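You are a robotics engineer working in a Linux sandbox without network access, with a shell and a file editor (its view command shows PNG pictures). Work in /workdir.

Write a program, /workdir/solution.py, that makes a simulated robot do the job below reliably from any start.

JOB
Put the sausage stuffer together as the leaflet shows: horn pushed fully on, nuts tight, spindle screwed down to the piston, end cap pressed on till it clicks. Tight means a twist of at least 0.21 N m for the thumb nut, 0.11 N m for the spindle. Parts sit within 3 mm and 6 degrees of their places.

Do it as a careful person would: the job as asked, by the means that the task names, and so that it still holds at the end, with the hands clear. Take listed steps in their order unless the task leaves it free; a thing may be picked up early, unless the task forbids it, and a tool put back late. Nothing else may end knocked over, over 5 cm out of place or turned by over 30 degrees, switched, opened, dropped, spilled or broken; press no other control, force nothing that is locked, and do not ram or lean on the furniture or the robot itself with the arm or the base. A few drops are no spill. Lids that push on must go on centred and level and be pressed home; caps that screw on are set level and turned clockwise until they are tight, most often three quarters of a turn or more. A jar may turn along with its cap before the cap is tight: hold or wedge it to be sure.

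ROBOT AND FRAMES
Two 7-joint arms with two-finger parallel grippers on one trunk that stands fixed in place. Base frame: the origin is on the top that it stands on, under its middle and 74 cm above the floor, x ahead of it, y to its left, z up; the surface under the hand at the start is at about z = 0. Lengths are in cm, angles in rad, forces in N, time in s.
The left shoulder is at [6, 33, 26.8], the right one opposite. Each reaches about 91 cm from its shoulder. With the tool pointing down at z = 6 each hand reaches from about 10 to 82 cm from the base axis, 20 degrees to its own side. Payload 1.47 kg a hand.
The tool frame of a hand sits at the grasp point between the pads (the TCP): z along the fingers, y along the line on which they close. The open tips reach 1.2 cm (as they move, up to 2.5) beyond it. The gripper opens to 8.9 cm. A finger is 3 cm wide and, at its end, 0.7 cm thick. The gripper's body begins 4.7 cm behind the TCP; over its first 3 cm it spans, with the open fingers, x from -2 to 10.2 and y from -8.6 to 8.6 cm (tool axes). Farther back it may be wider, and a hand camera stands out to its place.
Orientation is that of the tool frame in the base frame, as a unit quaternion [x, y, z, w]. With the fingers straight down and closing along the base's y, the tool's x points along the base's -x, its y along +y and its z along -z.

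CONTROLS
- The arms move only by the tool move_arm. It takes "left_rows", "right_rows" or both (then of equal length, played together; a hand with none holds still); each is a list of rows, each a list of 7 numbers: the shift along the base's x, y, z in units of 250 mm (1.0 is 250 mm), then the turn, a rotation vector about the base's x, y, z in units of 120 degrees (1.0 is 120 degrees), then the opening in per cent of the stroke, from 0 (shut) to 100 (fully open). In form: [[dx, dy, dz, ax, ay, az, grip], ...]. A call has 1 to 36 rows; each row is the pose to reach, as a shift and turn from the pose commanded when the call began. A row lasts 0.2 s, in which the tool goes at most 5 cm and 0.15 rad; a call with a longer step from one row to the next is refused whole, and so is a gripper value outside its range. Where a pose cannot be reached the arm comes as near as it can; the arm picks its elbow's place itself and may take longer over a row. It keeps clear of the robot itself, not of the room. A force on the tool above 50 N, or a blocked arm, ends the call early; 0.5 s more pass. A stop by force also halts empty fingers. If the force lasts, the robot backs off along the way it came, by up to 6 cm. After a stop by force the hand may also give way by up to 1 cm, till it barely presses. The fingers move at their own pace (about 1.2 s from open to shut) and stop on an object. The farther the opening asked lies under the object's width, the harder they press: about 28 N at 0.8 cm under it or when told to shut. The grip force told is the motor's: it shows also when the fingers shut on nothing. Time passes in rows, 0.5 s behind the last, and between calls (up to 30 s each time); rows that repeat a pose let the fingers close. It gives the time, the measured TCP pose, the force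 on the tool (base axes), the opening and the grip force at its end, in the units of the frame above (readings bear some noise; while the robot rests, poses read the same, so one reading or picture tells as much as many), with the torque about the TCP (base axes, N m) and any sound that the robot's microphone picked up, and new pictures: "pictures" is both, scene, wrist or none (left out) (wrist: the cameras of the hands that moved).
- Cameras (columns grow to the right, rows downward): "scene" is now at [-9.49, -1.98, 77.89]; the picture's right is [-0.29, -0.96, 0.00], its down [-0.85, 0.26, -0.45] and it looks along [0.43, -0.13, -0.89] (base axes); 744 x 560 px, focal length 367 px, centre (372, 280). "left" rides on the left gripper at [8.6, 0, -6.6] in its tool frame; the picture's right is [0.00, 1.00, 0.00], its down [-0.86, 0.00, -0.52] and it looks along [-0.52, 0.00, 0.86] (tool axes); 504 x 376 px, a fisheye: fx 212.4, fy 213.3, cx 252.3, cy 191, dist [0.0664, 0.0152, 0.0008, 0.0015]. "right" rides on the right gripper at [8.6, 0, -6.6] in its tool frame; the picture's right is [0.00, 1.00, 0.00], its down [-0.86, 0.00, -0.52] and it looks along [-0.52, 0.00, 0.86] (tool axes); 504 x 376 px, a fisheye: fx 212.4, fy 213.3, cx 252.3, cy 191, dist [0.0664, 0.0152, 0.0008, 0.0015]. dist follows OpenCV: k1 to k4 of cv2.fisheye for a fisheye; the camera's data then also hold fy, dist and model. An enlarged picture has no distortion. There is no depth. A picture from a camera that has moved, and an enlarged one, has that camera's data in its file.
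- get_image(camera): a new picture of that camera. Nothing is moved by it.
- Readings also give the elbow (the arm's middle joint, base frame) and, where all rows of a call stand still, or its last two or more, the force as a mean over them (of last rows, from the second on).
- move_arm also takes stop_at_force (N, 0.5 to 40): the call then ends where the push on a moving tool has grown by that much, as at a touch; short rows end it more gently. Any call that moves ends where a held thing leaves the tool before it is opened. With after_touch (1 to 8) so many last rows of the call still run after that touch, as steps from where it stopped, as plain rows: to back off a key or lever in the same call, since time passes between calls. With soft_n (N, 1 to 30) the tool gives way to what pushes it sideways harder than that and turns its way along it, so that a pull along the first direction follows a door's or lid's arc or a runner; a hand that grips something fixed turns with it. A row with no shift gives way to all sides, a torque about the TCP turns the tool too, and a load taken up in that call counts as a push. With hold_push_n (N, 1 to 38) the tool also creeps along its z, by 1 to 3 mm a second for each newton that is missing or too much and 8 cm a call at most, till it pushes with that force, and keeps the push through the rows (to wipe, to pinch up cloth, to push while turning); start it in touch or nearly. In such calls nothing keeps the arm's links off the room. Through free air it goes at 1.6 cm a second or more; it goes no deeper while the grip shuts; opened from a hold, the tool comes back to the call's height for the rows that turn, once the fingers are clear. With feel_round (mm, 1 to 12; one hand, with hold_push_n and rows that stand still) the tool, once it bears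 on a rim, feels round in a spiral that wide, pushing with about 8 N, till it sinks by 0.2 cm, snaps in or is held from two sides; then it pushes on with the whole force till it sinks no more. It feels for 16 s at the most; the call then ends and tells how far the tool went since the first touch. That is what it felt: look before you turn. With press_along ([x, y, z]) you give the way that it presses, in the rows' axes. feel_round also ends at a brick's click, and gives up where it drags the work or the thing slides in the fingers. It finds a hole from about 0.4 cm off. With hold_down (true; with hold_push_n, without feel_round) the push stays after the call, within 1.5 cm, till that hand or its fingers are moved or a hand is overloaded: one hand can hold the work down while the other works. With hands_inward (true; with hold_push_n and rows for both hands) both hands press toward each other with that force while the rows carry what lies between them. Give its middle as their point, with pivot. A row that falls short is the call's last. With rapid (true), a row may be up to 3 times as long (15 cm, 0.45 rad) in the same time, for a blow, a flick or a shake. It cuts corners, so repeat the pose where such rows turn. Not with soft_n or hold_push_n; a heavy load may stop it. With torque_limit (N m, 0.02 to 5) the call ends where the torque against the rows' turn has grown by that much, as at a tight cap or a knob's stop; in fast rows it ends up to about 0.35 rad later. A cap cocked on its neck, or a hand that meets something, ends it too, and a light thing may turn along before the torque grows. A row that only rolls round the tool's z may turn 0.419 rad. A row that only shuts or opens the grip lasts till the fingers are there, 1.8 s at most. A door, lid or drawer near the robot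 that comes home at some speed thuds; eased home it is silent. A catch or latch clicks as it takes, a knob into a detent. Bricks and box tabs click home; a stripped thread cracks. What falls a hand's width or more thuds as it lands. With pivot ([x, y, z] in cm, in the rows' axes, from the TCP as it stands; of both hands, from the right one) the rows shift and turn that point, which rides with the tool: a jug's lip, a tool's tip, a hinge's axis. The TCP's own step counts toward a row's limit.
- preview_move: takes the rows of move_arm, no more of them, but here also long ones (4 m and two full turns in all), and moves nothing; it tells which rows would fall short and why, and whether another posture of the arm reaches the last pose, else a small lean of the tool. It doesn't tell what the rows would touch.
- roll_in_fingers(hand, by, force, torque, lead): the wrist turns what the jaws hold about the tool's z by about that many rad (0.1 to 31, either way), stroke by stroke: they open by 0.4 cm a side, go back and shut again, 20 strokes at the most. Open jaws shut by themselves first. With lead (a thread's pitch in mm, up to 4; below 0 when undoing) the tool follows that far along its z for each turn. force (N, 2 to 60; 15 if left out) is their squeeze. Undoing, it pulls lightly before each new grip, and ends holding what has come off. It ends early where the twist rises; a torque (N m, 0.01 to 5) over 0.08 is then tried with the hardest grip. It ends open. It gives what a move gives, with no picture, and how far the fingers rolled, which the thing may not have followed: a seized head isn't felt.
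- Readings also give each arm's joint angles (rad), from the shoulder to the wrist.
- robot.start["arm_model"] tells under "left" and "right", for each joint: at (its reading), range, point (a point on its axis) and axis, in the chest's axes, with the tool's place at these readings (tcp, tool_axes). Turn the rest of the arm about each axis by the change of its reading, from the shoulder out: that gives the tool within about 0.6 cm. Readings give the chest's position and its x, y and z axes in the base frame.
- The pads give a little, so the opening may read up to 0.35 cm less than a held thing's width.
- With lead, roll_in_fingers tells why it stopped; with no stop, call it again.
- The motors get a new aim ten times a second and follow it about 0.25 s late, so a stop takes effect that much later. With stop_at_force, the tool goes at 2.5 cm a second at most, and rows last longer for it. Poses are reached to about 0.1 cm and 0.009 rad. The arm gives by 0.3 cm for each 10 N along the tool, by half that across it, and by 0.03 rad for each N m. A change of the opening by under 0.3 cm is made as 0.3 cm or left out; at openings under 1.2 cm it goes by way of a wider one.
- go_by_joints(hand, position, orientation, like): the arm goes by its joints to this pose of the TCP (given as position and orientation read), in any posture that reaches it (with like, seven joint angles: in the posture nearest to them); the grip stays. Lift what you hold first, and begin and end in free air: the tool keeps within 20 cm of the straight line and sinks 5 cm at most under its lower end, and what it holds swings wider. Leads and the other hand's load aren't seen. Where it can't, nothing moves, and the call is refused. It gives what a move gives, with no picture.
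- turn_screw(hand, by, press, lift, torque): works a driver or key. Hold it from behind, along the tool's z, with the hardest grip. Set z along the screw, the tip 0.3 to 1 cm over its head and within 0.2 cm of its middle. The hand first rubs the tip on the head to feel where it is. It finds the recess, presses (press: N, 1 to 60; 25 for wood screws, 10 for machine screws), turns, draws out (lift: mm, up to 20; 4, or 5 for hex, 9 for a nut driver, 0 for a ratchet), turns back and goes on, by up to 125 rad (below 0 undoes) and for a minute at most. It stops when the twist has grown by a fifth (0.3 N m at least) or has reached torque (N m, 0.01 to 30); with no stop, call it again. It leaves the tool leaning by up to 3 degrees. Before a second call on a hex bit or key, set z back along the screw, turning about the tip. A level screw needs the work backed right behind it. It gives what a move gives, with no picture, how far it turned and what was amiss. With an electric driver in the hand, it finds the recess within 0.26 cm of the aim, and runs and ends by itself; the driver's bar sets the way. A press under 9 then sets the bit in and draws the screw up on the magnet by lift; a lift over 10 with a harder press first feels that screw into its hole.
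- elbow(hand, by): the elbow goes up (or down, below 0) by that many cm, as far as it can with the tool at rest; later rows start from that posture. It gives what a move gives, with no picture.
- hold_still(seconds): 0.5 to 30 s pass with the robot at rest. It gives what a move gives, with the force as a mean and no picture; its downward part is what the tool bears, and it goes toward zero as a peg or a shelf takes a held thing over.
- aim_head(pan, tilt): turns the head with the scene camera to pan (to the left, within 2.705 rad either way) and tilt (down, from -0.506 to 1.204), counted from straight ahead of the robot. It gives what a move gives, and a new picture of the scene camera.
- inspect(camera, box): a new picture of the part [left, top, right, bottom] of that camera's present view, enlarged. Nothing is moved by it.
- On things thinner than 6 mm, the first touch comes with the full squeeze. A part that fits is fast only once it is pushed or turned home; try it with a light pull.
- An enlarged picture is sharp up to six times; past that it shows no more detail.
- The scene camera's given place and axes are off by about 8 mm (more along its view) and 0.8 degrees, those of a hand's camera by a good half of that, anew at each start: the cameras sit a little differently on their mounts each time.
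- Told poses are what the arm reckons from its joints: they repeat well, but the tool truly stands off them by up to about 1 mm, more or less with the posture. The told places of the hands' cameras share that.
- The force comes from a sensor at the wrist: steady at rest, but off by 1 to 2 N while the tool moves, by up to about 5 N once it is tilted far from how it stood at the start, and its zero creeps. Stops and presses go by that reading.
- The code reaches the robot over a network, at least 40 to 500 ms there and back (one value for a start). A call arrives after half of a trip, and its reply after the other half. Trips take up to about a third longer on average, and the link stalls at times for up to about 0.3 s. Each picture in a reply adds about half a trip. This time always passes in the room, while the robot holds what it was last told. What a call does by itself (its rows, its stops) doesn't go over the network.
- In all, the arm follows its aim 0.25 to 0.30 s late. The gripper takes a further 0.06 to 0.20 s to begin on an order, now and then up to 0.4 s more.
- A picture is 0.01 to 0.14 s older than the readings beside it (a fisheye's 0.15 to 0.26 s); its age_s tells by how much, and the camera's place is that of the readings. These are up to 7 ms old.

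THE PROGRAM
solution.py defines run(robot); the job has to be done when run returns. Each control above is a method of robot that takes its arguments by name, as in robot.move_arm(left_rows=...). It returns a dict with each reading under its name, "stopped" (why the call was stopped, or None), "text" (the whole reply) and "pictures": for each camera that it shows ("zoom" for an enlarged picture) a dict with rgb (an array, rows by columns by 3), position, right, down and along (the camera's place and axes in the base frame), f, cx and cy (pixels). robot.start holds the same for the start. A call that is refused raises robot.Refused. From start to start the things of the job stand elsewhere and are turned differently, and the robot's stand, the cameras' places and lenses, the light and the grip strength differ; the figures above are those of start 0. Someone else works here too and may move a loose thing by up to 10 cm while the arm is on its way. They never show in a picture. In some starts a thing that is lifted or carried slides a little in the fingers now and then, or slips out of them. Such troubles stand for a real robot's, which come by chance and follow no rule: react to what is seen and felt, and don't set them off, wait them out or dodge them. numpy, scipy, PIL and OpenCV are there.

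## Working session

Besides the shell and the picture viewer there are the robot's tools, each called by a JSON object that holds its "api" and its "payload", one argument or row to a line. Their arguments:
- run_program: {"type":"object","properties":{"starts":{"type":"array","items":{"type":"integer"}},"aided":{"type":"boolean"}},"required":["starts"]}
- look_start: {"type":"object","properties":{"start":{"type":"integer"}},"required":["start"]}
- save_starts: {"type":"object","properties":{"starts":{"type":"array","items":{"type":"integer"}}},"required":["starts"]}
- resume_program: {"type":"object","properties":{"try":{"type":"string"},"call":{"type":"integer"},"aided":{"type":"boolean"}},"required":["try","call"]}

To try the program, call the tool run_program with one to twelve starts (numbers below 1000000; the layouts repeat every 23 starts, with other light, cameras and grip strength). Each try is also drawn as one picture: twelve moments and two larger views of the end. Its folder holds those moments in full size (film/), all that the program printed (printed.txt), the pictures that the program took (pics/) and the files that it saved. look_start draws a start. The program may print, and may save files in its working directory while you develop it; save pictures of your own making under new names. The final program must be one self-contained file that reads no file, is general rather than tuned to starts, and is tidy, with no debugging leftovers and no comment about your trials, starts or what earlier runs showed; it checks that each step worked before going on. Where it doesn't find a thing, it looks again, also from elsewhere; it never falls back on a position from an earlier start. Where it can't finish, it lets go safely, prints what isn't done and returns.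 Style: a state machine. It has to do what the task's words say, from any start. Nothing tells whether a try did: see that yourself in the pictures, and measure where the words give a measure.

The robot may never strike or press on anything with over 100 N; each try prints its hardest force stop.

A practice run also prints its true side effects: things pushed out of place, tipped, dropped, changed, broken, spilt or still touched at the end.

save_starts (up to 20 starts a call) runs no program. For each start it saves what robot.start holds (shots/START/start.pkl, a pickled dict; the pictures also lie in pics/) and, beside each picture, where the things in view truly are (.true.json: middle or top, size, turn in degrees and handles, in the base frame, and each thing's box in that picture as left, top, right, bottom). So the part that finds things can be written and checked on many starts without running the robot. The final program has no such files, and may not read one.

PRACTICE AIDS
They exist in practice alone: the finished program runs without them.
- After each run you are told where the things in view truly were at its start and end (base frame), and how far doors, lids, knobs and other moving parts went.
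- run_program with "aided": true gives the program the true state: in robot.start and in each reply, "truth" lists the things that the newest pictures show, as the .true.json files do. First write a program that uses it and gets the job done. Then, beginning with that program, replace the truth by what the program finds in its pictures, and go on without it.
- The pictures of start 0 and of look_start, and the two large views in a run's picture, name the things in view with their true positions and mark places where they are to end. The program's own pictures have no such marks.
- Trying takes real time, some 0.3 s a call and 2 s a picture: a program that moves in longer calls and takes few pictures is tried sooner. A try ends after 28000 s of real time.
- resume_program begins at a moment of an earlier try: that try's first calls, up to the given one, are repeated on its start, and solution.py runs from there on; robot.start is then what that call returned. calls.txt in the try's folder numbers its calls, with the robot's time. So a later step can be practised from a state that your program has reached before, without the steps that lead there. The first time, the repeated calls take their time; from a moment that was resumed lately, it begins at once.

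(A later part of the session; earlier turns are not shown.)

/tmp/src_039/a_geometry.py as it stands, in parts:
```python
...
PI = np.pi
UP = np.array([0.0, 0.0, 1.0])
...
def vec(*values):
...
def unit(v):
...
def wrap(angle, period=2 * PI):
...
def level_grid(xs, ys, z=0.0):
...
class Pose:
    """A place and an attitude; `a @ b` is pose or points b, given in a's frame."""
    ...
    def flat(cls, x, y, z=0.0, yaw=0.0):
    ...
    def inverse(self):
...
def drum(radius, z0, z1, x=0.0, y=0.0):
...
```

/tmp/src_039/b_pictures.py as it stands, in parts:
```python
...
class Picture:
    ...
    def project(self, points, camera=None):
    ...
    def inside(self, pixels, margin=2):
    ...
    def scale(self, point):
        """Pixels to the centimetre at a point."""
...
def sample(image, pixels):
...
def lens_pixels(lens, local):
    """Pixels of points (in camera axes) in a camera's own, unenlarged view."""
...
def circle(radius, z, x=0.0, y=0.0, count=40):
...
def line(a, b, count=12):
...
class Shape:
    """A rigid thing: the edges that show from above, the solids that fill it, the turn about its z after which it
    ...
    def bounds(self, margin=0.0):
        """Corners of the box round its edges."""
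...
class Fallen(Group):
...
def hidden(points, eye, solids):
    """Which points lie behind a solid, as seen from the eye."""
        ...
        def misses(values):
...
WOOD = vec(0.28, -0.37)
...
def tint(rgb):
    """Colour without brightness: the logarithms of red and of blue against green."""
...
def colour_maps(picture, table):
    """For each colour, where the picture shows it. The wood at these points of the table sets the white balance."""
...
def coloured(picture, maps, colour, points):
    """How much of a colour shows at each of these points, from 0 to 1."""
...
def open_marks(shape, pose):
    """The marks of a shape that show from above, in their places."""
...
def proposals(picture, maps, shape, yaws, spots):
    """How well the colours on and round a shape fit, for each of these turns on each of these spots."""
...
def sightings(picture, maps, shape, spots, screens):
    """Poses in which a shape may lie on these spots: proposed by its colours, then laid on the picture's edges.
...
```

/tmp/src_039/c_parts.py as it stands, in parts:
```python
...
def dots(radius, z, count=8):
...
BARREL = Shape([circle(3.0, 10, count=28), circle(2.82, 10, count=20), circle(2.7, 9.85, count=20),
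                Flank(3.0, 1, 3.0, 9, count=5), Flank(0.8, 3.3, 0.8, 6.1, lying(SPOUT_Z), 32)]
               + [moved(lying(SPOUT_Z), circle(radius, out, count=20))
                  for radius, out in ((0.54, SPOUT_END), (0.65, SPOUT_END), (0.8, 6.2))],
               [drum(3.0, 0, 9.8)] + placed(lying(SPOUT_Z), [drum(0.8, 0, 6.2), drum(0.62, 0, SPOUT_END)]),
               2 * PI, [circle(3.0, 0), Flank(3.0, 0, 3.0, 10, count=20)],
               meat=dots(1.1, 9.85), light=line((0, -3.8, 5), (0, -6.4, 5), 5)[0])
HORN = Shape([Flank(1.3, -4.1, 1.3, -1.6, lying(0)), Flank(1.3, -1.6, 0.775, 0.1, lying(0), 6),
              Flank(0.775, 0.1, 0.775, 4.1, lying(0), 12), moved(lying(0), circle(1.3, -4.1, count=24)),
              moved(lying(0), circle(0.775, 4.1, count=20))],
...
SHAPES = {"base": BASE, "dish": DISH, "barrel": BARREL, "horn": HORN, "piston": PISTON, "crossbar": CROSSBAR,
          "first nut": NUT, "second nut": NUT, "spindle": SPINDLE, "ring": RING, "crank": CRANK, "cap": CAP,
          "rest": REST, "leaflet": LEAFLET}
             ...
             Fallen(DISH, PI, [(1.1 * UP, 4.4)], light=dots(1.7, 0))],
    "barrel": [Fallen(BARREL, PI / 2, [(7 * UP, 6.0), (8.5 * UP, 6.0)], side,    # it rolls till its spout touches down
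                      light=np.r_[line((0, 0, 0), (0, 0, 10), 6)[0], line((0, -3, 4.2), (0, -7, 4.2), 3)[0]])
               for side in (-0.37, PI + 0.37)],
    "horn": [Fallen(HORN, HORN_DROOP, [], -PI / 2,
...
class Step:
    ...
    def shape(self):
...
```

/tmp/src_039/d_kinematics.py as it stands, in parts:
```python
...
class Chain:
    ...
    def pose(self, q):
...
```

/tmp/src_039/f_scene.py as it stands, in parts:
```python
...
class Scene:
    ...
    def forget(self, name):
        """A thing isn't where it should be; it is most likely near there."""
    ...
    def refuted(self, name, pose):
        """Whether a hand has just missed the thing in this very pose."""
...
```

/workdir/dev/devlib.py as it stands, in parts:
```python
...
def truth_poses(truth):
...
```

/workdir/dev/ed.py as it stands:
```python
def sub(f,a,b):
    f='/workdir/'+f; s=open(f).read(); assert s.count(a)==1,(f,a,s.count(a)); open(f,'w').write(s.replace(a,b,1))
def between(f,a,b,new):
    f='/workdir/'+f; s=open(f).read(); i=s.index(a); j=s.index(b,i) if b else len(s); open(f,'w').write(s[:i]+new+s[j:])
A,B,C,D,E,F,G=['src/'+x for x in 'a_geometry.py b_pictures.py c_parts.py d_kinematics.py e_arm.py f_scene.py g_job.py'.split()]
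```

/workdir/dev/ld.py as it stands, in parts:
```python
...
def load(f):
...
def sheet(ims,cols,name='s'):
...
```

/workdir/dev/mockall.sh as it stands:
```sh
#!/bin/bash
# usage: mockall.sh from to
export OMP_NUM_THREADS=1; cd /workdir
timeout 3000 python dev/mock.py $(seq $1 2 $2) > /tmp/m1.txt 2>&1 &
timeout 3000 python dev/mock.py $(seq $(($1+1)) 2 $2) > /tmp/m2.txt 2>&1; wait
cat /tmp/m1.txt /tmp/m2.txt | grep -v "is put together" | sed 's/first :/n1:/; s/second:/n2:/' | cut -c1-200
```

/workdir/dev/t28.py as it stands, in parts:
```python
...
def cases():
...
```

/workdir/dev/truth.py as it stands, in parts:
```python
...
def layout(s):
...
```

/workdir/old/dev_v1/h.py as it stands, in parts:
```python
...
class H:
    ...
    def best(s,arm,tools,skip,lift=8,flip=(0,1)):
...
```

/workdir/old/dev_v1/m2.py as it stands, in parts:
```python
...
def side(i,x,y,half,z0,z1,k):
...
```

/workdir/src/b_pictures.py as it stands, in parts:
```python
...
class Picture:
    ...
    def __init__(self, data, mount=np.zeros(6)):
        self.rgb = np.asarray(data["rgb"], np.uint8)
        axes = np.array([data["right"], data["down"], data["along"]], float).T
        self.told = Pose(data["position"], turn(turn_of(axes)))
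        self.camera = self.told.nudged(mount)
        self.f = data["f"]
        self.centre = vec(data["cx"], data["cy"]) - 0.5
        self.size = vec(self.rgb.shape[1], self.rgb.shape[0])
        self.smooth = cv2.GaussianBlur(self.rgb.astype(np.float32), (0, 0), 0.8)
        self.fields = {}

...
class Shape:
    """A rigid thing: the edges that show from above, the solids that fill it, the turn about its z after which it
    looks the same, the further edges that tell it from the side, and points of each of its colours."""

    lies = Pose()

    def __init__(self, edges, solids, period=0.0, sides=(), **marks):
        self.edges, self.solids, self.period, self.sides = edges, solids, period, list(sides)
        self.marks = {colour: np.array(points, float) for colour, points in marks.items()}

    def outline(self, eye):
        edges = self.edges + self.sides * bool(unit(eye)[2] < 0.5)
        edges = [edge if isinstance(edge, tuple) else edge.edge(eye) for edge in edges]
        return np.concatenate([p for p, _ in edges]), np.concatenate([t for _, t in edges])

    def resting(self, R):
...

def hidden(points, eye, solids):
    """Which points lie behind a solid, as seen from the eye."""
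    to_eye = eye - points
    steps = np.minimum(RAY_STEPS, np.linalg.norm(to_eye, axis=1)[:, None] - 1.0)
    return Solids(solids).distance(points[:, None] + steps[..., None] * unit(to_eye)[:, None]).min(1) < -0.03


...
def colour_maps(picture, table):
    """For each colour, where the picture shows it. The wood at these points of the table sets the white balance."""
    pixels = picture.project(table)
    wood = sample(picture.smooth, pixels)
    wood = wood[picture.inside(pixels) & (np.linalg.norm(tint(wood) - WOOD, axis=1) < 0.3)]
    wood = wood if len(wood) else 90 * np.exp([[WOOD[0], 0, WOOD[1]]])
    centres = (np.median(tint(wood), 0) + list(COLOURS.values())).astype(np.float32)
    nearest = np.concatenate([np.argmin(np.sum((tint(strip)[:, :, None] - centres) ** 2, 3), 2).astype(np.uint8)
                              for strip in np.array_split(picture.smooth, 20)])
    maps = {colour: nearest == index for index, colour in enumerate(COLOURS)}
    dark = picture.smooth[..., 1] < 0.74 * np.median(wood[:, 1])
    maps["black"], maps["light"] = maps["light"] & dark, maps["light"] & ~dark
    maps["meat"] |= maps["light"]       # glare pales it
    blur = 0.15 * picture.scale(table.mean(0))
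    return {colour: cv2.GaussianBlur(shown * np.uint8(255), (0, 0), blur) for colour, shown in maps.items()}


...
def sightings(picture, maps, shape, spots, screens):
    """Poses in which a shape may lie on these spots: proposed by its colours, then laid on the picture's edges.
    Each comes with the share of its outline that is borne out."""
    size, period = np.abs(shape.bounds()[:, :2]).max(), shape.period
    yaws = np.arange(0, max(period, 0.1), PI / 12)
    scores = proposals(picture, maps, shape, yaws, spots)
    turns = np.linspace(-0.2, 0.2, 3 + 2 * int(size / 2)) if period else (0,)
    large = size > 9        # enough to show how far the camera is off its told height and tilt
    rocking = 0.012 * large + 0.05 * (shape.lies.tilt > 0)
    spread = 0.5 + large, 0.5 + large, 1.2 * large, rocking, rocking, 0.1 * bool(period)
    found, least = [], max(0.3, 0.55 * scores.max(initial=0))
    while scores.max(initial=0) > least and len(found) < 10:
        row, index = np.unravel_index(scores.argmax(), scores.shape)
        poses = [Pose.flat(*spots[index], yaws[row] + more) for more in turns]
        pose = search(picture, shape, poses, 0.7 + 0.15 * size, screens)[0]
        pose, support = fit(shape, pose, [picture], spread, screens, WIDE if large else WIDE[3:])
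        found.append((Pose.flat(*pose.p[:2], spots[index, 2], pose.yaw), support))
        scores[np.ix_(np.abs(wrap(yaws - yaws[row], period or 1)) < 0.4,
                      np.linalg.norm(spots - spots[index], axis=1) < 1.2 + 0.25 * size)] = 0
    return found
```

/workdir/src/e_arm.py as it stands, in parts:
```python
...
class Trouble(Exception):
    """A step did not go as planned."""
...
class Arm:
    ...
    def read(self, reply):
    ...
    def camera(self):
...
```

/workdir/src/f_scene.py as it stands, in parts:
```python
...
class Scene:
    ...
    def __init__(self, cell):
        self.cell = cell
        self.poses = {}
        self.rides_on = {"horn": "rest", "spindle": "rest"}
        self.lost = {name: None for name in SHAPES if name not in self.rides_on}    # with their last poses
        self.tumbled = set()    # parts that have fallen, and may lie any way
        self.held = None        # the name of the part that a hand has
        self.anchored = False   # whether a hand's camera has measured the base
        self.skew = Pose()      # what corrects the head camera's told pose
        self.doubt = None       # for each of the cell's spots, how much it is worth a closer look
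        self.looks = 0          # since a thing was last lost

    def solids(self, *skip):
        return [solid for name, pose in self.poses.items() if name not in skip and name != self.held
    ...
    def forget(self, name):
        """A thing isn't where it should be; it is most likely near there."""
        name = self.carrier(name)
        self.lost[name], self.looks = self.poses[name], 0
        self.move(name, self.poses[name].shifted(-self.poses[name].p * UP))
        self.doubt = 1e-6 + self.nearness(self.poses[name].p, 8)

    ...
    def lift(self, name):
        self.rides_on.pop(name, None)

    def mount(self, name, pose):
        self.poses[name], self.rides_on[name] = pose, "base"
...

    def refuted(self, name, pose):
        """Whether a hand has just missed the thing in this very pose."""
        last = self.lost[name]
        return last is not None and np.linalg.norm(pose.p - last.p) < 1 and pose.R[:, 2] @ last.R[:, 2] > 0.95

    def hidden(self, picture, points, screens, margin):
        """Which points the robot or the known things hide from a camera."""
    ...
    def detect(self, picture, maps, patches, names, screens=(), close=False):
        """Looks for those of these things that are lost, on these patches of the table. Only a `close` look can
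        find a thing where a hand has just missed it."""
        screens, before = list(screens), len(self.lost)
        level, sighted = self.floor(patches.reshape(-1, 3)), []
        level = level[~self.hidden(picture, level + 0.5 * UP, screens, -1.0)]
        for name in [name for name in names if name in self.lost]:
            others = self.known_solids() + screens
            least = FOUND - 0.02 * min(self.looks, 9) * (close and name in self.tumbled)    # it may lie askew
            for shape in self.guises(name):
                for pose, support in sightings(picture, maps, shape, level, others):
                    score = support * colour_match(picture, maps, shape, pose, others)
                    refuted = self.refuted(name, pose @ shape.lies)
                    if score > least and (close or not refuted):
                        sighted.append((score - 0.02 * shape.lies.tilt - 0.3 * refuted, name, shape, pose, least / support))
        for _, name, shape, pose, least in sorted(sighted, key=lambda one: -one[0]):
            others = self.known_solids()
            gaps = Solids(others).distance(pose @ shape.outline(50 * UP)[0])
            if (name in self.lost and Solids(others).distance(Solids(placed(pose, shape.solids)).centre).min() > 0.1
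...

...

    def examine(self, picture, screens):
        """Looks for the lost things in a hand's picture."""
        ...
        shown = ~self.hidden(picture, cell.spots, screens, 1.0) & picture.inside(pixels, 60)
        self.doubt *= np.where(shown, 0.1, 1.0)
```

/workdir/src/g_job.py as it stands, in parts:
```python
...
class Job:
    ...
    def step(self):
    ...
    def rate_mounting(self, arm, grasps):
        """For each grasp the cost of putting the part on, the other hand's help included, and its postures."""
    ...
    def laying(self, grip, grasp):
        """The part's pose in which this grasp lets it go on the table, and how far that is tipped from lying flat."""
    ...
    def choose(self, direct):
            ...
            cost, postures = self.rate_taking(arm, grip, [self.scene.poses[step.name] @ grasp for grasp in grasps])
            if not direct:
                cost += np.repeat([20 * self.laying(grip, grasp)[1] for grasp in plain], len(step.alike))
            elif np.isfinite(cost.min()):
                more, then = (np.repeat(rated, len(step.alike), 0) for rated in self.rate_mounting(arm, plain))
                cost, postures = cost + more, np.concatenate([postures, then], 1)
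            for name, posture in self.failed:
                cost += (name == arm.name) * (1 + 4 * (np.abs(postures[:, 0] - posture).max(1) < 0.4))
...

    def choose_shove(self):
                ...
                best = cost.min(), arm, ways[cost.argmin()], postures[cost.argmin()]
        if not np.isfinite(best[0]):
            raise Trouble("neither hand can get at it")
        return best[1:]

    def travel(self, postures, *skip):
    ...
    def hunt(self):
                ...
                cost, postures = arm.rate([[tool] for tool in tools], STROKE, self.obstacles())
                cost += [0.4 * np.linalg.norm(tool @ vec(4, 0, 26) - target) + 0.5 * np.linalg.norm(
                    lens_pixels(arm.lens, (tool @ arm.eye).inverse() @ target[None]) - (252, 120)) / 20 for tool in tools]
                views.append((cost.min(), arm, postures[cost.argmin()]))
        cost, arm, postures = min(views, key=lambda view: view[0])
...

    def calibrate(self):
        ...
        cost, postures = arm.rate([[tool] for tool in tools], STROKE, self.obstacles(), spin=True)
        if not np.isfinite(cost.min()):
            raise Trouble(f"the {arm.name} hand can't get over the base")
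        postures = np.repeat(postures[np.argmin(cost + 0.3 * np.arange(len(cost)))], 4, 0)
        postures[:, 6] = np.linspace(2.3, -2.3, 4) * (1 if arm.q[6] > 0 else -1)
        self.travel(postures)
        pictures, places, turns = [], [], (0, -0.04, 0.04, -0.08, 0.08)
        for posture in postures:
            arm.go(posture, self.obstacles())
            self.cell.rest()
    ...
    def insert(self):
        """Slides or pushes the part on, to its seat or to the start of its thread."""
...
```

```bash
cd /workdir && export OMP_NUM_THREADS=1; cat > /tmp/v.py <<'EOF'
__name__='lib'
exec(open('/workdir/dev/t28.py').read())
want='138/m0059 139/h0062 139/h0121 141/h0129 141/m0058 144/m0059 100/h0090 1003/h0064 1003/h0125 1005/m0058 1005/h0063 138/h0064 140/h0068 102/h0118'.split()
ims=[]
for f,at,yaw,sup in cases():
    if any(f.endswith(w+'.pkl') for w in want):
        p=load(f)['pic']; P=Pose.flat(*at[:2],0,yaw); c=p.project(P@vec(0,-1,6)); r=int(9*p.scale(P@vec(0,0,6)))
        im=p.rgb[:,:,::-1].copy()
        for col,pts in open_marks(BARREL,P).items():
            for u in p.project(pts): cv2.circle(im,tuple(int(v) for v in u),1,(0,255,0),-1)
        im=cv2.getRectSubPix(im,(2*r,2*r),tuple(map(float,c))); im=cv2.resize(im,(200,200)); cv2.putText(im,f[-14:-4],(2,12),0,.45,(0,255,255)); ims.append(im)
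sheet(ims,7)
EOF
python /tmp/v.py
```

```text
(no output)
```

View /workdir/pics/s.png

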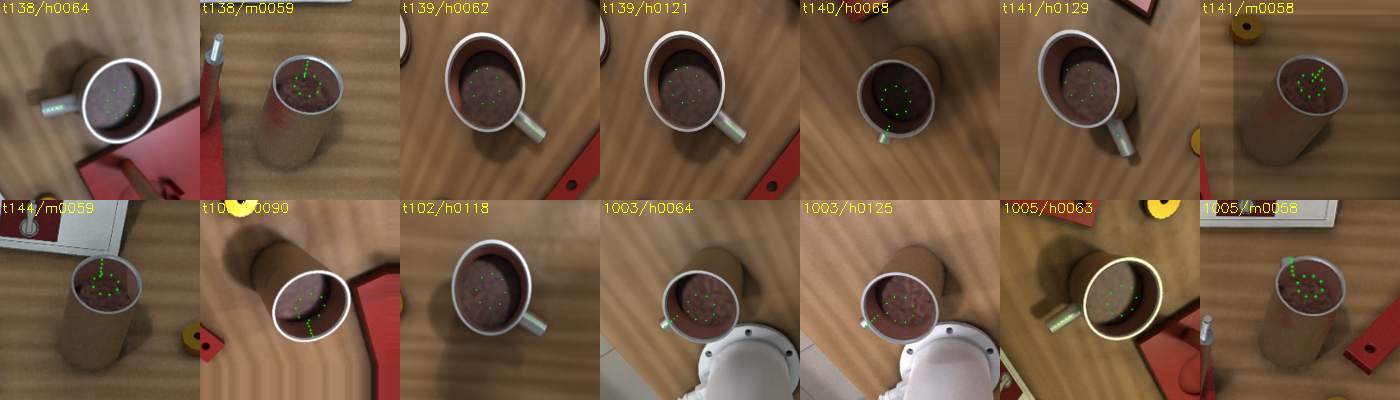

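```bash
cd /workdir && export OMP_NUM_THREADS=1; cat > /tmp/v.py <<'EOF'
__name__='lib'
exec(open('/workdir/dev/t28.py').read())
for f,at,yaw,sup in cases():
    if any(f.endswith(w+'.pkl') for w in '139/h0062 141/h0129 1005/h0063 138/h0064 140/h0068 102/h0118 131/h0064 137/h0066'.split()):
        p=load(f)['pic']; P=Pose.flat(*at[:2],0,yaw)
        maps=colour_maps(p,at+level_grid(np.arange(-24,24,2.),np.arange(-24,24,2.)).reshape(-1,3))
        w=sample(p.smooth,p.project(at+level_grid(np.arange(-24,24,2.),np.arange(-24,24,2.)).reshape(-1,3))); w=np.median(w[np.linalg.norm(tint(w)-WOOD,axis=1)<.3],0)
        m=sample(p.smooth,p.project(P@circle(1.1,9.85,count=8)[0]))
        spots=level_grid(np.arange(-9,9,.5),np.arange(-9,9,.5)).reshape(-1,3)+at
        yaws=np.arange(0,2*PI,PI/12); sc=proposals(p,maps,BARREL,yaws,spots); i,k=np.unravel_index(sc.argmax(),sc.shape)
        print(f[-14:-4],round(sup,2),{c:coloured(p,maps,c,x).mean().round(2) for c,x in open_marks(BARREL,P).items()},'tint',(np.median(tint(m),0)-tint(w)).round(2),'bright',(np.median(m[:,1])/w[1]).round(2),'best',sc.max().round(2),(spots[k]-at)[:2].round(1),round(wrap(yaws[i]-yaw),2))
        print('     ',[((R.p-at)[:2].round(1).tolist(),round(wrap(R.yaw-yaw),2),round(float(a),2)) for R,a in sightings(p,maps,BARREL,spots,[])][:5])
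EOF
python /tmp/v.py | sed 's/np.float64//g; s/np.float32//g'
```

```text
t131/h0064 0.56 {'meat': (0.84), 'light': (1.0)} tint [-0.11  0.34] bright 0.9 best 0.86 [-1.5  5.5] -1.59
      [([-2.3, 5.2], (-1.82), 0.32), ([-0.1, 0.2], (-0.05), 0.46), ([0.4, -1.5], (0.32), 0.3), ([0.0, 6.0], (-1.22), 0.27), ([3.6, 1.2], (-2.66), 0.25)]
t137/h0066 0.65 {'meat': (1.0), 'light': (1.0)} tint [0.05 0.29] bright 0.72 best 0.92 [1. 0.] 0.2
      [([-0.0, 0.0], (0.0), 0.65), ([-0.6, -0.3], (-0.11), 0.41), ([-8.7, 2.3], (-0.27), 0.25), ([-9.6, 4.3], (-2.08), 0.21), ([-4.5, -4.7], (2.5), 0.26)]
t138/h0064 0.46 {'meat': (0.89), 'light': (1.0)} tint [-0.1   0.31] bright 0.9 best 0.81 [0.  2.5] -0.48
      [([0.5, 1.2], (-0.26), 0.27), ([-0.4, 4.4], (-1.59), 0.33), ([-0.0, -0.3], (0.05), 0.42), ([-2.1, 5.4], (-0.52), 0.21), ([0.8, 3.9], (-1.91), 0.32)]
t139/h0062 0.62 {'meat': (0.39), 'light': (1.0)} tint [-0.04  0.29] bright 0.61 best 0.81 [-1.  -1.5] 0.37
      [([-0.1, -0.2], (0.18), 0.33), ([0.1, 0.9], (-0.22), 0.25), ([-7.0, -0.1], (-0.62), 0.19), ([-8.4, -1.5], (2.93), 0.2), ([-5.7, -0.5], (0.89), 0.19)]
t140/h0068 0.63 {'meat': (0.99), 'light': (0.64)} tint [0.04 0.24] bright 0.19 best 0.63 [-1.  1.] 0.22
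      [([0.0, -0.0], (-0.0), 0.63), ([0.1, -0.3], (-0.09), 0.36)]
t141/h0129 0.76 {'meat': (1.0), 'light': (1.0)} tint [0.05 0.28] bright 0.56 best 0.88 [-1.  -1.5] 0.42
      [([-0.5, -0.5], (0.15), 0.27), ([0.3, 0.3], (-0.09), 0.47)]
t102/h0118 0.55 {'meat': (0.97), 'light': (1.0)} tint [0.   0.35] bright 0.59 best 0.94 [-0.5  0. ] -0.06
      [([-0.0, 0.0], (-0.0), 0.55), ([-1.3, 0.9], (-0.36), 0.18), ([1.6, -0.7], (0.27), 0.2)]
1005/h0063 0.67 {'meat': (0.82), 'light': (1.0)} tint [-0.1   0.34] bright 0.92 best 0.83 [-1.5  5.5] -1.65
      [([-2.6, 5.4], (-1.82), 0.27), ([-2.8, 4.6], (-0.67), 0.3), ([-0.0, 0.0], (0.0), 0.67), ([-0.0, 0.2], (-0.12), 0.51), ([3.6, 1.1], (-2.76), 0.29)]
```

```bash
cd /workdir && export OMP_NUM_THREADS=1; cat > /tmp/e2.py <<'EOF'
exec(open('/workdir/dev/ed.py').read())
sub(B,'''    lies = Pose()

    def __init__(self, edges''','''    lies = Pose()
    core = None         # a round part of it that is easier to find than the whole

    def __init__(self, edges''')
sub(B,'''    size, period = np.abs(shape.bounds()[:, :2]).max(), shape.period
    yaws = np''','''    if shape.core:
        cores = sightings(picture, maps, shape.core, spots, screens)
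        spots = np.array([pose.p for pose, support in cores if support > 0.35]).reshape(-1, 3)
    size, period = np.abs(shape.bounds()[:, :2]).max(), shape.period
    yaws = np''')
sub(B,'''    maps["black"], maps["light"] = maps["light"] & dark, maps["light"] & ~dark
    maps["meat"] |= maps["light"]       # glare pales it
''','''    maps["meat"] |= maps["light"]       # glare and shade make it grey
    maps["black"], maps["light"] = maps["light"] & dark, maps["light"] & ~dark
''')
sub(C,'''light=line((0, -3.8, 5), (0, -6.4, 5), 5)[0])
''','''light=line((0, -3.8, 5), (0, -6.4, 5), 5)[0])
BARREL.core = Shape([circle(3.0, 10, count=28), circle(2.7, 9.85, count=20)], [drum(3.0, 0, 9.8)], meat=dots(1.9, 9.85))
''')
EOF
python /tmp/e2.py; timeout 500 python dev/t28.py | sed 's/np.float64//g; s/np.float32//g'
```

```text
63 missed [('start138/h0064.pkl', (0.46), (0.46)), ('start138/m0059.pkl', 0, (0.78)), ('start141/m0058.pkl', 0, (0.76)), ('start144/m0059.pkl', 0, (0.8)), ('start100/h0090.pkl', 0, (0.9)), ('tart1003/h0125.pkl', 0, (0.78)), ('tart1005/m0058.pkl', 0, (0.82))]
false [((0.39), (0.51), 'tart1003/h0064.pkl'), ((0.42), (0.52), 'tart1003/h0182.pkl'), ((0.46), 0, 'tart1003/h0125.pkl'), ((0.63), (0.73), 'start128/m0059.pkl'), ((0.64), (0.67), 'tart1002/m0058.pkl')]
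median 0.6584576305221108
19.732922792434692
```

```bash
cd /workdir && export OMP_NUM_THREADS=1; cat > /tmp/e3.py <<'EOF'
exec(open('/workdir/dev/ed.py').read())
sub(C,'''[(7 * UP, 6.0), (8.5 * UP, 6.0)], side,    # it rolls till its spout touches down
''','''[(7 * UP, 6.0), (8.5 * UP, 6.0)], side,
''')
sub(C,'''               for side in (-0.37, PI + 0.37)],''','''               for side in np.linspace(-0.37, PI + 0.37, 13)],      # it can roll till its spout touches down''')
sub(F,'''        self.tumbled = set() ''','''        self.misses = {name: [] for name in SHAPES}     # poses in which a hand didn't find a thing
        self.tumbled = set() ''')
sub(F,'''        self.looks = 0          # since a thing was last lost
''','''        self.looks = 0          # since a thing was last lost
        self.eyes = []          # the places from which the hands have searched since then
''')
sub(F,'''        self.lost[name], self.looks = self.poses[name], 0
''','''        self.lost[name], self.looks, self.eyes = self.poses[name], 0, []
        self.misses[name].append(self.poses[name])
''')
sub(F,'''        self.rides_on.pop(name, None)
''','''        self.rides_on.pop(name, None)
        self.misses[name] = []
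''')
between(F,'    def refuted(','    def hidden(','''    def refuted(self, name, pose):
        """How often a hand has missed the thing in this very pose."""
        return sum(np.linalg.norm(pose.p - missed.p) < 1 and pose.R[:, 2] @ missed.R[:, 2] > 0.95
                   for missed in self.misses[name])

''')
sub(F,'''        find a thing where a hand has just missed it."""''','''        find a thing where a hand has missed it before."""''')
sub(F,'''                    if score > least and (close or not refuted):
                        sighted.append((score - 0.02 * shape.lies.tilt - 0.3 * refuted, name, shape, pose, least / support))
''','''                    if score > least + 0.08 * max(refuted - 1, 0) and (close or not refuted):
                        rank = score - 0.02 * shape.lies.tilt - 0.3 * refuted
                        sighted.append((rank, name, shape, pose, least / support))
''')
sub(F,'''        self.doubt *= np.where(shown, 0.1, 1.0)
''','''        self.doubt *= np.where(shown, 0.1, 1.0)
        self.eyes.append(picture.camera.p)
''')
sub(F,'''    def examine(self, picture, screens):''','''    def rate_view(self, arm, tool, target):
        """The cost of a look at the target: it should be near, show well clear of the fingers, and from a new side."""
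        aside = np.linalg.norm(unit(tool.inverse() @ target - arm.eye.p) - unit(vec(-0.2, 0, 1)))
        stale = sum(np.linalg.norm(tool @ arm.eye.p - eye) < 9 for eye in self.eyes)
        return 0.4 * np.linalg.norm(tool @ vec(4, 0, 26) - target) + 5 * aside + 3 * stale

    def examine(self, picture, screens):''')
sub(G,'''                cost += [0.4 * np.linalg.norm(tool @ vec(4, 0, 26) - target) + 0.5 * np.linalg.norm(
                    lens_pixels(arm.lens, (tool @ arm.eye).inverse() @ target[None]) - (252, 120)) / 20 for tool in tools]
''','''                cost += [scene.rate_view(arm, tool, target) for tool in tools]
''')
sub(G,'''        if not np.isfinite(best[0]):
            raise Trouble("neither hand can get at it")
''','''        if not np.isfinite(best[0]):
            self.scene.forget(step.name)
            raise Trouble("neither hand can get at it")
''')
sub(G,'''            if not direct:
                cost += np.repeat([20 * self.laying(grip, grasp)[1] for grasp in plain], len(step.alike))
            elif np.isfinite(cost.min()):
                more, then = (np.repeat(rated, len(step.alike), 0) for rated in self.rate_mounting(arm, plain))
                cost, postures = cost + more, np.concatenate([postures, then], 1)
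''','''            if not np.isfinite(cost.min()):
                continue
            if direct:
                more, then = (np.repeat(rated, len(step.alike), 0) for rated in self.rate_mounting(arm, plain))
                cost, postures = cost + more, np.concatenate([postures, then], 1)
            else:
                cost += np.repeat([20 * self.laying(grip, grasp)[1] for grasp in plain], len(step.alike))
''')
EOF
python /tmp/e3.py; ls runs/039_start1001/[hm]0*.pkl runs/039_start1005/[hm]0*.pkl | sed 's/runs.039_start//' | tr '\n' ' '; grep -n "DROPPED\|TRUTH" runs/039_start1001/log.txt runs/039_start1005/log.txt | cut -c1-200; grep -n "hunt found\|survey found" runs/039_start1001/log.txt | cut -c1-120 | head -14
```

```text
1001/h0063.pkl 1001/h0139.pkl 1001/h0153.pkl 1001/h0157.pkl 1001/h0161.pkl 1001/h0165.pkl 1001/h0169.pkl 1001/h0173.pkl 1001/h0187.pkl 1001/h0201.pkl 1001/h0205.pkl 1001/h0209.pkl 1001/h0214.pkl 1001/h0219.pkl 1001/h0223.pkl 1001/h0229.pkl 1001/h0244.pkl 1001/h0248.pkl 1001/h0261.pkl 1001/h0274.pkl 1001/h0278.pkl 1001/h0282.pkl 1001/h0286.pkl 1001/h0290.pkl 1001/h0305.pkl 1001/h0319.pkl 1001/h0323.pkl 1001/h0336.pkl 1001/h0349.pkl 1001/h0353.pkl 1001/h0365.pkl 1001/h0379.pkl 1001/h0383.pkl 1001/h0387.pkl 1001/h0391.pkl 1001/h0395.pkl 1001/h0408.pkl 1001/h0422.pkl 1001/h0426.pkl 1001/h0430.pkl 1001/h0434.pkl 1001/h0438.pkl 1001/h0451.pkl 1001/h0464.pkl 1001/h0478.pkl 1001/h0490.pkl 1001/h0504.pkl 1001/h0508.pkl 1001/h0512.pkl 1001/h0516.pkl 1001/h0520.pkl 1001/h0524.pkl 1001/h0536.pkl 1001/h0550.pkl 1001/h0554.pkl 1001/h0558.pkl 1001/h0570.pkl 1001/h0584.pkl 1001/h0588.pkl 1001/h0592.pkl 1001/h0596.pkl 1001/h0600.pkl 1001/h0611.pkl 1001/h0625.pkl 1001/h0629.pkl 1001/h0633.pkl 1001/h0637.pkl 1001/h0641.pkl 1001/h0653.pkl 1001/h0670.pkl 1001/m0011.pkl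 1001/m0058.pkl 1001/m0148.pkl 1001/m0196.pkl 1001/m0239.pkl 1001/m0269.pkl 1001/m0313.pkl 1001/m0344.pkl 1001/m0374.pkl 1001/m0417.pkl 1001/m0459.pkl 1001/m0499.pkl 1001/m0545.pkl 1001/m0579.pkl 1001/m0620.pkl 1005/h0063.pkl 1005/h0068.pkl 1005/h0074.pkl 1005/h0079.pkl 1005/h0087.pkl 1005/h0093.pkl 1005/h0102.pkl 1005/h0117.pkl 1005/h0123.pkl 1005/h0130.pkl 1005/h0136.pkl 1005/h0145.pkl 1005/h0153.pkl 1005/h0157.pkl 1005/h0172.pkl 1005/h0177.pkl 1005/h0184.pkl 1005/h0190.pkl 1005/h0241.pkl 1005/h0258.pkl 1005/h0287.pkl 1005/h0304.pkl 1005/h0321.pkl 1005/h0338.pkl 1005/h0355.pkl 1005/h0372.pkl 1005/h0389.pkl 1005/h0405.pkl 1005/h0423.pkl 1005/h0472.pkl 1005/h0493.pkl 1005/h0505.pkl 1005/h0509.pkl 1005/h0514.pkl 1005/h0519.pkl 1005/h0532.pkl 1005/h0556.pkl 1005/h0575.pkl 1005/h0580.pkl 1005/h0590.pkl 1005/h0596.pkl 1005/h0600.pkl 1005/h0607.pkl 1005/h0613.pkl 1005/h0628.pkl 1005/h0646.pkl 1005/h0669.pkl 1005/h0697.pkl 1005/h0710.pkl 1005/h0714.pkl 1005/h0718.pkl 1005/h0722.pkl 1005/h0726.pkl 1005/h0730.pkl 1005/h0742.pkl 1005/h0764.pkl 1005/h0777.pkl 1005/h0781.pkl 1005/h0785.pkl 1005/h0789.pkl 1005/h0805.pkl 1005/h0830.pkl 1005/h0841.pkl 1005/h0855.pkl 1005/h0867.pkl 1005/h0871.pkl 1005/h0875.pkl 1005/h0879.pkl 1005/h0883.pkl 1005/m0010.pkl 1005/m0058.pkl 1005/m0112.pkl 1005/m0167.pkl 1005/m0253.pkl 1005/m0482.pkl 1005/m0501.pkl 1005/m0541.pkl 1005/m0568.pkl 1005/m0624.pkl 1005/m0654.pkl 1005/m0680.pkl 1005/m0706.pkl 1005/m0750.pkl 1005/m0773.pkl 1005/m0814.pkl 1005/m0863.pkl runs/039_start1001/log.txt:66:   DROPPED transit at [32.4 -7.6 32.9] lean 0.02
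runs/039_start1001/log.txt:68:   TRUTH [([43.4, -17.2, 4.2], [-1.3, 9.6], -160.0)]
runs/039_start1005/log.txt:83:   DROPPED lift at [  9.7 -18.8  12.6] lean 0.0
runs/039_start1005/log.txt:85:   TRUTH [([9.7, -17.8, 1.1], [0.0, 2.2], -179.0)]
runs/039_start1005/log.txt:222:   DROPPED lift at [ 33.9 -17.8  21.2] lean 0.01
runs/039_start1005/log.txt:224:   TRUTH [([25.3, -25.5, 4.6], [-0.6, 9.9], 160.0)]
2:   #11 survey found {'base': (30.8, 3.9, 0.0, -87, 0), 'leaflet': (62.2, -0.1, 0.0, -91, 0)} lost ['dish', 'barrel', '
15:   #58 survey found {'dish': (9.8, 2.3, 0.0, 0, 0), 'piston': (19.0, -38.3, 0.0, 0, 0), 'crossbar': (44.9, -29.5, 0.0
18:   #63 hunt found {'barrel': (32.7, -15.5, 0.0, -131, 0), 'second nut': (41.5, -16.0, 0.0, 0, 0)} lost []
72:   #139 hunt found {} lost ['barrel']
75:   #148 survey found {} lost ['barrel']
78:   #153 hunt found {} lost ['barrel']
81:   #157 hunt found {} lost ['barrel']
84:   #161 hunt found {} lost ['barrel']
87:   #165 hunt found {} lost ['barrel']
90:   #169 hunt found {} lost ['barrel']
93:   #173 hunt found {'barrel': (51.4, -2.5, 0.0, -1, 0)} lost []
102:   #187 hunt found {} lost ['barrel']
105:   #196 survey found {} lost ['barrel']
108:   #201 hunt found {} lost ['barrel']
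```

```bash
cd /workdir && dev/mockall.sh 0 22 | tail -30
```

```text
Not done: second nut, spindle, ring, crank, cap
   5 dish:r barrel:l horn:l/0.65 [put cinf] horn:r/0.09 piston:l/0.20 piston:l crossb:l n1:l/0.50 [put c5] first :l legs 96 cpu 68
== 7
   7 dish:l/0.20 dish:l barrel:l horn:r [put cinf] horn:r/0.29 piston:l crossb:l n1:l n2:l spindl:l ring:l crank:l cap:r legs 81 cpu 26
== 9
   hunt crossbar left px [253. 105.] dist 33.0 hidden [False]
   9 dish:r barrel:r horn:r [put cinf] horn:r/0.29 piston:r crossb:l n1:r n2:r spindl:r ring:r crank:l cap:l legs 76 cpu 24
== 11
   hunt barrel right px [252. 105.] dist 33.0 hidden [False]
   11 dish:r barrel:l(c6) horn:r [put cinf] horn:r/0.29 piston:r crossb:r n1:r(c8) n2:r spindl:r ring:r crank:r cap:r(c8) legs 80 cpu 24
== 13
   hunt barrel right px [252.  98.] dist 41.0 hidden [False]
   hunt dish right px [252. 105.] dist 33.0 hidden [False]
   13 dish:r/0.20 dish:r barrel:r/0.50 [put cinf] barrel:r horn:r [put cinf] horn:r/0.29 piston:r crossb:l n1:r(c5) n2:r spindl:r ring:r crank:r cap:r legs 85 cpu 28
== 15
   hunt dish right px [279. 114.] dist 33.0 hidden [False]
   hunt first nut right px [229.  95.] dist 33.0 hidden [False]
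   15 dish:r/0.50(c4) dish:r barrel:r horn:r [put cinf] horn:l/0.29 piston:l crossb:r n1:l n2:r spindl:r ring:r crank:r cap:r legs 87 cpu 23
== 17
   hunt piston right px [253.  97.] dist 41.0 hidden [False]
   hunt barrel right px [252. 103.] dist 33.0 hidden [False]
   hunt cap left px [253. 104.] dist 33.0 hidden [False]
   17 dish:r barrel:l(c6) horn:l [put cinf] horn:r/0.29 piston:r/0.50 piston:r crossb:r n1:r n2:r spindl:r ring:r crank:r/0.20(c5) crank:r cap:r legs 97 cpu 27
== 19
   hunt crank left px [253.  98.] dist 41.0 hidden [False]
   hunt piston left px [252. 105.] dist 33.0 hidden [False]
   19 dish:l barrel:l horn:l [put cinf] horn:r/0.29 piston:l crossb:l n1:l n2:l spindl:l ring:l crank:r/0.35(c4) crank:r cap:l legs 78 cpu 24
== 21
   hunt second nut right px [252. 105.] dist 33.0 hidden [False]
   21 dish:r barrel:l horn:l [put cinf] horn:l/0.29 piston:r crossb:r(c7) n1:r n2:l spindl:l ring:l crank:l cap:l legs 76 cpu 21
```

```bash
cd /workdir && grep -B22 "Not done" /tmp/m1.txt /tmp/m2.txt | cut -c1-150 | uniq -c | tail -30; cat dev/mock.py | head -80
```

```text
      1 /tmp/m2.txt-ring: neither hand can get at it
      1 /tmp/m2.txt-   hunt ring right px [274. 155.] dist 35.0 hidden [False]
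      1 /tmp/m2.txt-ring: neither hand can get at it
      1 /tmp/m2.txt-   hunt ring right px [274. 155.] dist 35.0 hidden [False]
      1 /tmp/m2.txt-ring: neither hand can get at it
      1 /tmp/m2.txt:Not done: ring, crank, cap
      1 --
      1 /tmp/m2.txt-   hunt second nut left px [263.  98.] dist 33.0 hidden [False]
      1 /tmp/m2.txt-second nut: neither hand can get at it
      1 /tmp/m2.txt-   hunt second nut left px [263.  98.] dist 33.0 hidden [False]
      1 /tmp/m2.txt-second nut: neither hand can get at it
      1 /tmp/m2.txt-   hunt second nut left px [263.  98.] dist 33.0 hidden [False]
      1 /tmp/m2.txt-second nut: neither hand can get at it
      1 /tmp/m2.txt-   hunt second nut left px [263.  98.] dist 33.0 hidden [False]
      1 /tmp/m2.txt-second nut: neither hand can get at it
      1 /tmp/m2.txt-   hunt second nut left px [263.  98.] dist 33.0 hidden [False]
      1 /tmp/m2.txt-second nut: neither hand can get at it
      1 /tmp/m2.txt-   hunt second nut left px [263.  98.] dist 33.0 hidden [False]
      1 /tmp/m2.txt-second nut: neither hand can get at it
      1 /tmp/m2.txt-   hunt second nut left px [263.  98.] dist 33.0 hidden [False]
      1 /tmp/m2.txt-second nut: neither hand can get at it
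      1 /tmp/m2.txt-   hunt second nut left px [263.  98.] dist 33.0 hidden [False]
      1 /tmp/m2.txt-second nut: neither hand can get at it
      1 /tmp/m2.txt-   hunt second nut left px [263.  98.] dist 33.0 hidden [False]
      1 /tmp/m2.txt-second nut: neither hand can get at it
      1 /tmp/m2.txt-   hunt second nut left px [263.  98.] dist 33.0 hidden [False]
      1 /tmp/m2.txt-second nut: neither hand can get at it
      1 /tmp/m2.txt-   hunt second nut left px [263.  98.] dist 33.0 hidden [False]
      1 /tmp/m2.txt-second nut: neither hand can get at it
      1 /tmp/m2.txt:Not done: second nut, spindle, ring, crank, cap
"""Kinematic mock: checks planning on all layouts.  python dev/mock.py [starts]"""
import sys
for f in ('src/a_geometry','src/b_pictures','src/c_parts','src/d_kinematics','src/e_arm','src/f_scene','src/g_job','dev/devlib'): exec(compile(open(f'/workdir/{f}.py').read(),f,'exec'))
sys.path.insert(0,'/workdir/dev'); from truth import layout
class Mock:
    class Refused(Exception): pass
    def __init__(s,n):
        s.start=pickle.load(open(f'/workdir/shots/{n%23}/start.pkl','rb')); s.r=dict(s.start); s.legs=0; s.t=0
        s.ch={h:Chain(s.start['arm_model'][h],np.array(s.start['chest position']),1 if h=='right' else -1) for h in HANDS}
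        s.width=None
        for h in HANDS: s.setq(h,np.array(s.r[f'{h}_joint angles']))
    def setq(s,h,q):
        P=s.ch[h].pose(q); s.r[f'{h}_joint angles']=q; s.r[f'{h}_position']=P.p; s.r[f'{h}_orientation']=Rotation.from_matrix(P.R).as_quat()
    def out(s,**k): return {**s.r,'stopped':None,'text':'',**k}
    def go_by_joints(s,hand,position,like,orientation): s.setq(hand,np.array(like)); s.legs+=1; return s.out()
    def hold_still(s,seconds): return s.out()
    def aim_head(s,**k): return s.out()
    def roll_in_fingers(s,hand,**k): return s.out(stopped='torque')
    def move_arm(s,left_rows=None,right_rows=None,**o):
        h='left' if left_rows else 'right'; rows=np.array(left_rows or right_rows); ch=s.ch[h]; q=s.r[f'{h}_joint angles'].copy(); P=ch.pose(q)
        d=np.diff(np.r_[np.zeros((1,7)),rows],axis=0); assert len(rows)<=36 and np.linalg.norm(d[:,:3],axis=1).max()<=.2001 and np.linalg.norm(d[:,3:6],axis=1).max()<=.15/2.094
        for r in rows:
            p=P.p+25*r[:3]; R=turn(r[3:6]*2*PI/3)@P.R
            for _ in range(6):
                pts,ax,at,has=[a[0] for a in ch.forward(q[None])]
                q+=np.linalg.pinv(np.c_[np.cross(ax,at-pts),ax].T)@np.r_[p-at,turn_of(R@has.T)]
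            if ch.slack(q)<0: print('   LIMIT',h,q.round(2))
        s.setq(h,q); g=rows[-1,6]/100*STROKE; s.r[f'{h}_opening']=max(g,s.width()) if g<s.width() else g; s.r[f'{h}_grip_force']=28*(g<s.width())
        return s.out()
class MScene(Scene):
    def clear_view(s):
        if s.cell.table is None: s.cell.set_table(find_table(Picture(s.cell.robot.start['pictures']['scene'])))
        super().clear_view()
    def overview(s): pass
    def survey(s,p):
        if not s.poses: s.poses=dict(s.truth)
        b=s.cell.body(); feet=[a.chain.foot for a in s.cell.arms.values()]
        s.lost={k:None for k in s.lost if k not in('base','leaflet') and (not s.anchored or min(np.linalg.norm(s.truth[k].p-f) for f in feet)<20)}
        s.doubt=1e-6+sum(s.nearness(s.truth[k].p,3) for k in s.lost)
    def examine(s,p,scr):
        a=s.looker; px=lens_pixels(a.lens,a.camera.inverse()@np.array([s.truth[k].p for k in s.lost])); 
        for k,u in zip(list(s.lost),px):
            if np.linalg.norm(s.truth[k].p-s.target)<12: print('   hunt',k,a.name,'px',u.round(),'dist',np.linalg.norm(a.camera.p-s.truth[k].p).round(),'hidden',hidden(s.truth[k].p[None]+UP,a.camera.p,scr)); del s.lost[k]
        s.doubt=1e-6+sum(s.nearness(s.truth[k].p,3) for k in s.lost)
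    def most_doubtful(s): s.target=super().most_doubtful(); return s.target
class MJob(Job):
    def see(s,shape,poses,*a,**k): return poses[0],1.
    def see_on_seat(s,*a): return 0.
    def calibrate(s):
        global adjust
        adjust=lambda *a:(np.zeros(12),1.); Arm.look=lambda a,p:(setattr(s.scene,'looker',a),type('P',(),{'told':a.camera}))[1]
        return super().calibrate()
    def brace(s):
        try: return super().brace()
        except Trouble as e:
            if 'bear' in str(e): return s.align
            raise
    def insert(s):
        s.arm.move(s.aim(s.step.travel)); s.engaged=True; return s.screw if s.step.pitch else s.release
    def take(s):
        c=s.rate_taking(s.arm,s.grip,[s.scene.poses[s.step.name]@s.grasp])[0][0]; t=s.scene.poses[s.step.name]@s.grasp; lean=tool_lean(t)
        s.log.append(f"{s.step.name[:6]}:{s.arm.name[0]}"+(f"/{lean:.2f}" if lean>.05 else '')+(f"(c{c-6*lean:.0f})" if c-6*lean>3 else ''))
        if len(s.log)>24: print('LOOP',' '.join(s.log)); return None
        return super().take()
    def carry(s):
        c=s.rate_putting(s.arm,[s.held.inverse()])[0][0]
        if c>4: s.log.append(f'[put c{c:.0f}]')
        return super().carry()
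if __name__=='__main__':
  for a in sys.argv[1:] or range(23):
    n=int(a); t0=time.time(); r=Mock(n); j=MJob(r); j.scene=MScene(j.cell); j.log=[]; r.width=lambda:j.grip.width
    j.scene.truth=truth_poses(layout(n))
    if n>=23:
        rng=np.random.default_rng(n)
        for k in rng.permutation([k for k in SHAPES if k not in('base','leaflet','horn','spindle')])[:4]:
            for _ in range(50):
                P=j.scene.truth[k].shifted(heading(rng.uniform(0,7))*rng.uniform(4,10)); j.scene.poses=j.scene.truth; pts=P@SHAPES[k].outline(50*UP)[0]
                T=find_table(Picture(r.start['pictures']['scene'])) if not hasattr(r,'T') else r.T; r.T=T
                if Solids(j.scene.solids(k,*(('horn','spindle') if k=='rest' else ()))+MAST+[drum(6.3,0,30,6,33),drum(6.3,0,30,6,-33)]).distance(pts).min()>2 and (np.abs(T.inverse()@pts)[:,:2]<vec(*TABLE_HALF)-4).all() and pts[:,0].min()>3: j.scene.move(k,P); break
        j.scene.poses={}
```

```bash
cd /workdir && export OMP_NUM_THREADS=1; grep -A1 "Not done" /tmp/m1.txt /tmp/m2.txt | cut -c1-60; cat > /tmp/v.py <<'EOF'
exec(open('/workdir/dev/ld.py').read()); sys.path.insert(0,'/workdir/dev'); from truth import layout
for n in range(23):
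    T=truth_poses(layout(n))
    for k,P in T.items():
        if np.hypot(*P.p[:2])<16: print(n,k,P.p.round(1))
ims=[]
for f in sorted(glob.glob('/workdir/runs/0*/h0*.pkl')):
    try: s=load(f)
    except Exception: continue
    p=s['pic']; pts=np.array(list(product((0,8),(-3.5,3.5),(0,12))),float)
    if p.inside(p.project(pts),5).all() and all(np.linalg.norm(p.camera.p-e)>14 for e,_ in ims):
        im=p.rgb[:,:,::-1].copy(); u=p.project(pts)
        for a in range(8):
            for b in range(a):
                if bin(a^b).count('1')==1: cv2.line(im,tuple(u[a].astype(int)),tuple(u[b].astype(int)),(0,255,0),1)
        c=u.mean(0); im=cv2.resize(cv2.getRectSubPix(im,(240,240),tuple(map(float,c))),(360,360)); ims.append((p.camera.p,im))
        if len(ims)==4: break
sheet([i for _,i in ims],4)
EOF
python /tmp/v.py
```

```text
/tmp/m2.txt:Not done: ring, crank, cap
/tmp/m2.txt-   1 dish:r barrel:r horn:r [put cinf] horn:l/0.
--
/tmp/m2.txt:Not done: second nut, spindle, ring, crank, cap
/tmp/m2.txt-   5 dish:r barrel:l horn:l/0.65 [put cinf] horn
0 dish [13.7 -7.2  0. ]
1 ring [ 8.  -4.4  0. ]
5 second nut [ 9.8 -1.5  0. ]
9 barrel [12.8 -9.2  0. ]
11 cap [14.1 -2.9  0. ]
12 dish [9.8 2.3 0. ]
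14 crank [11.3  7.7  0. ]
14 first nut [11.9 -7.7  0. ]
17 crank [4. 9. 0.]
18 horn [10.2  6.5  2.7]
18 spindle [14.3  1.4  0.8]
18 rest [12.1  4.1  0. ]
22 barrel [15.2 -4.   0. ]
```

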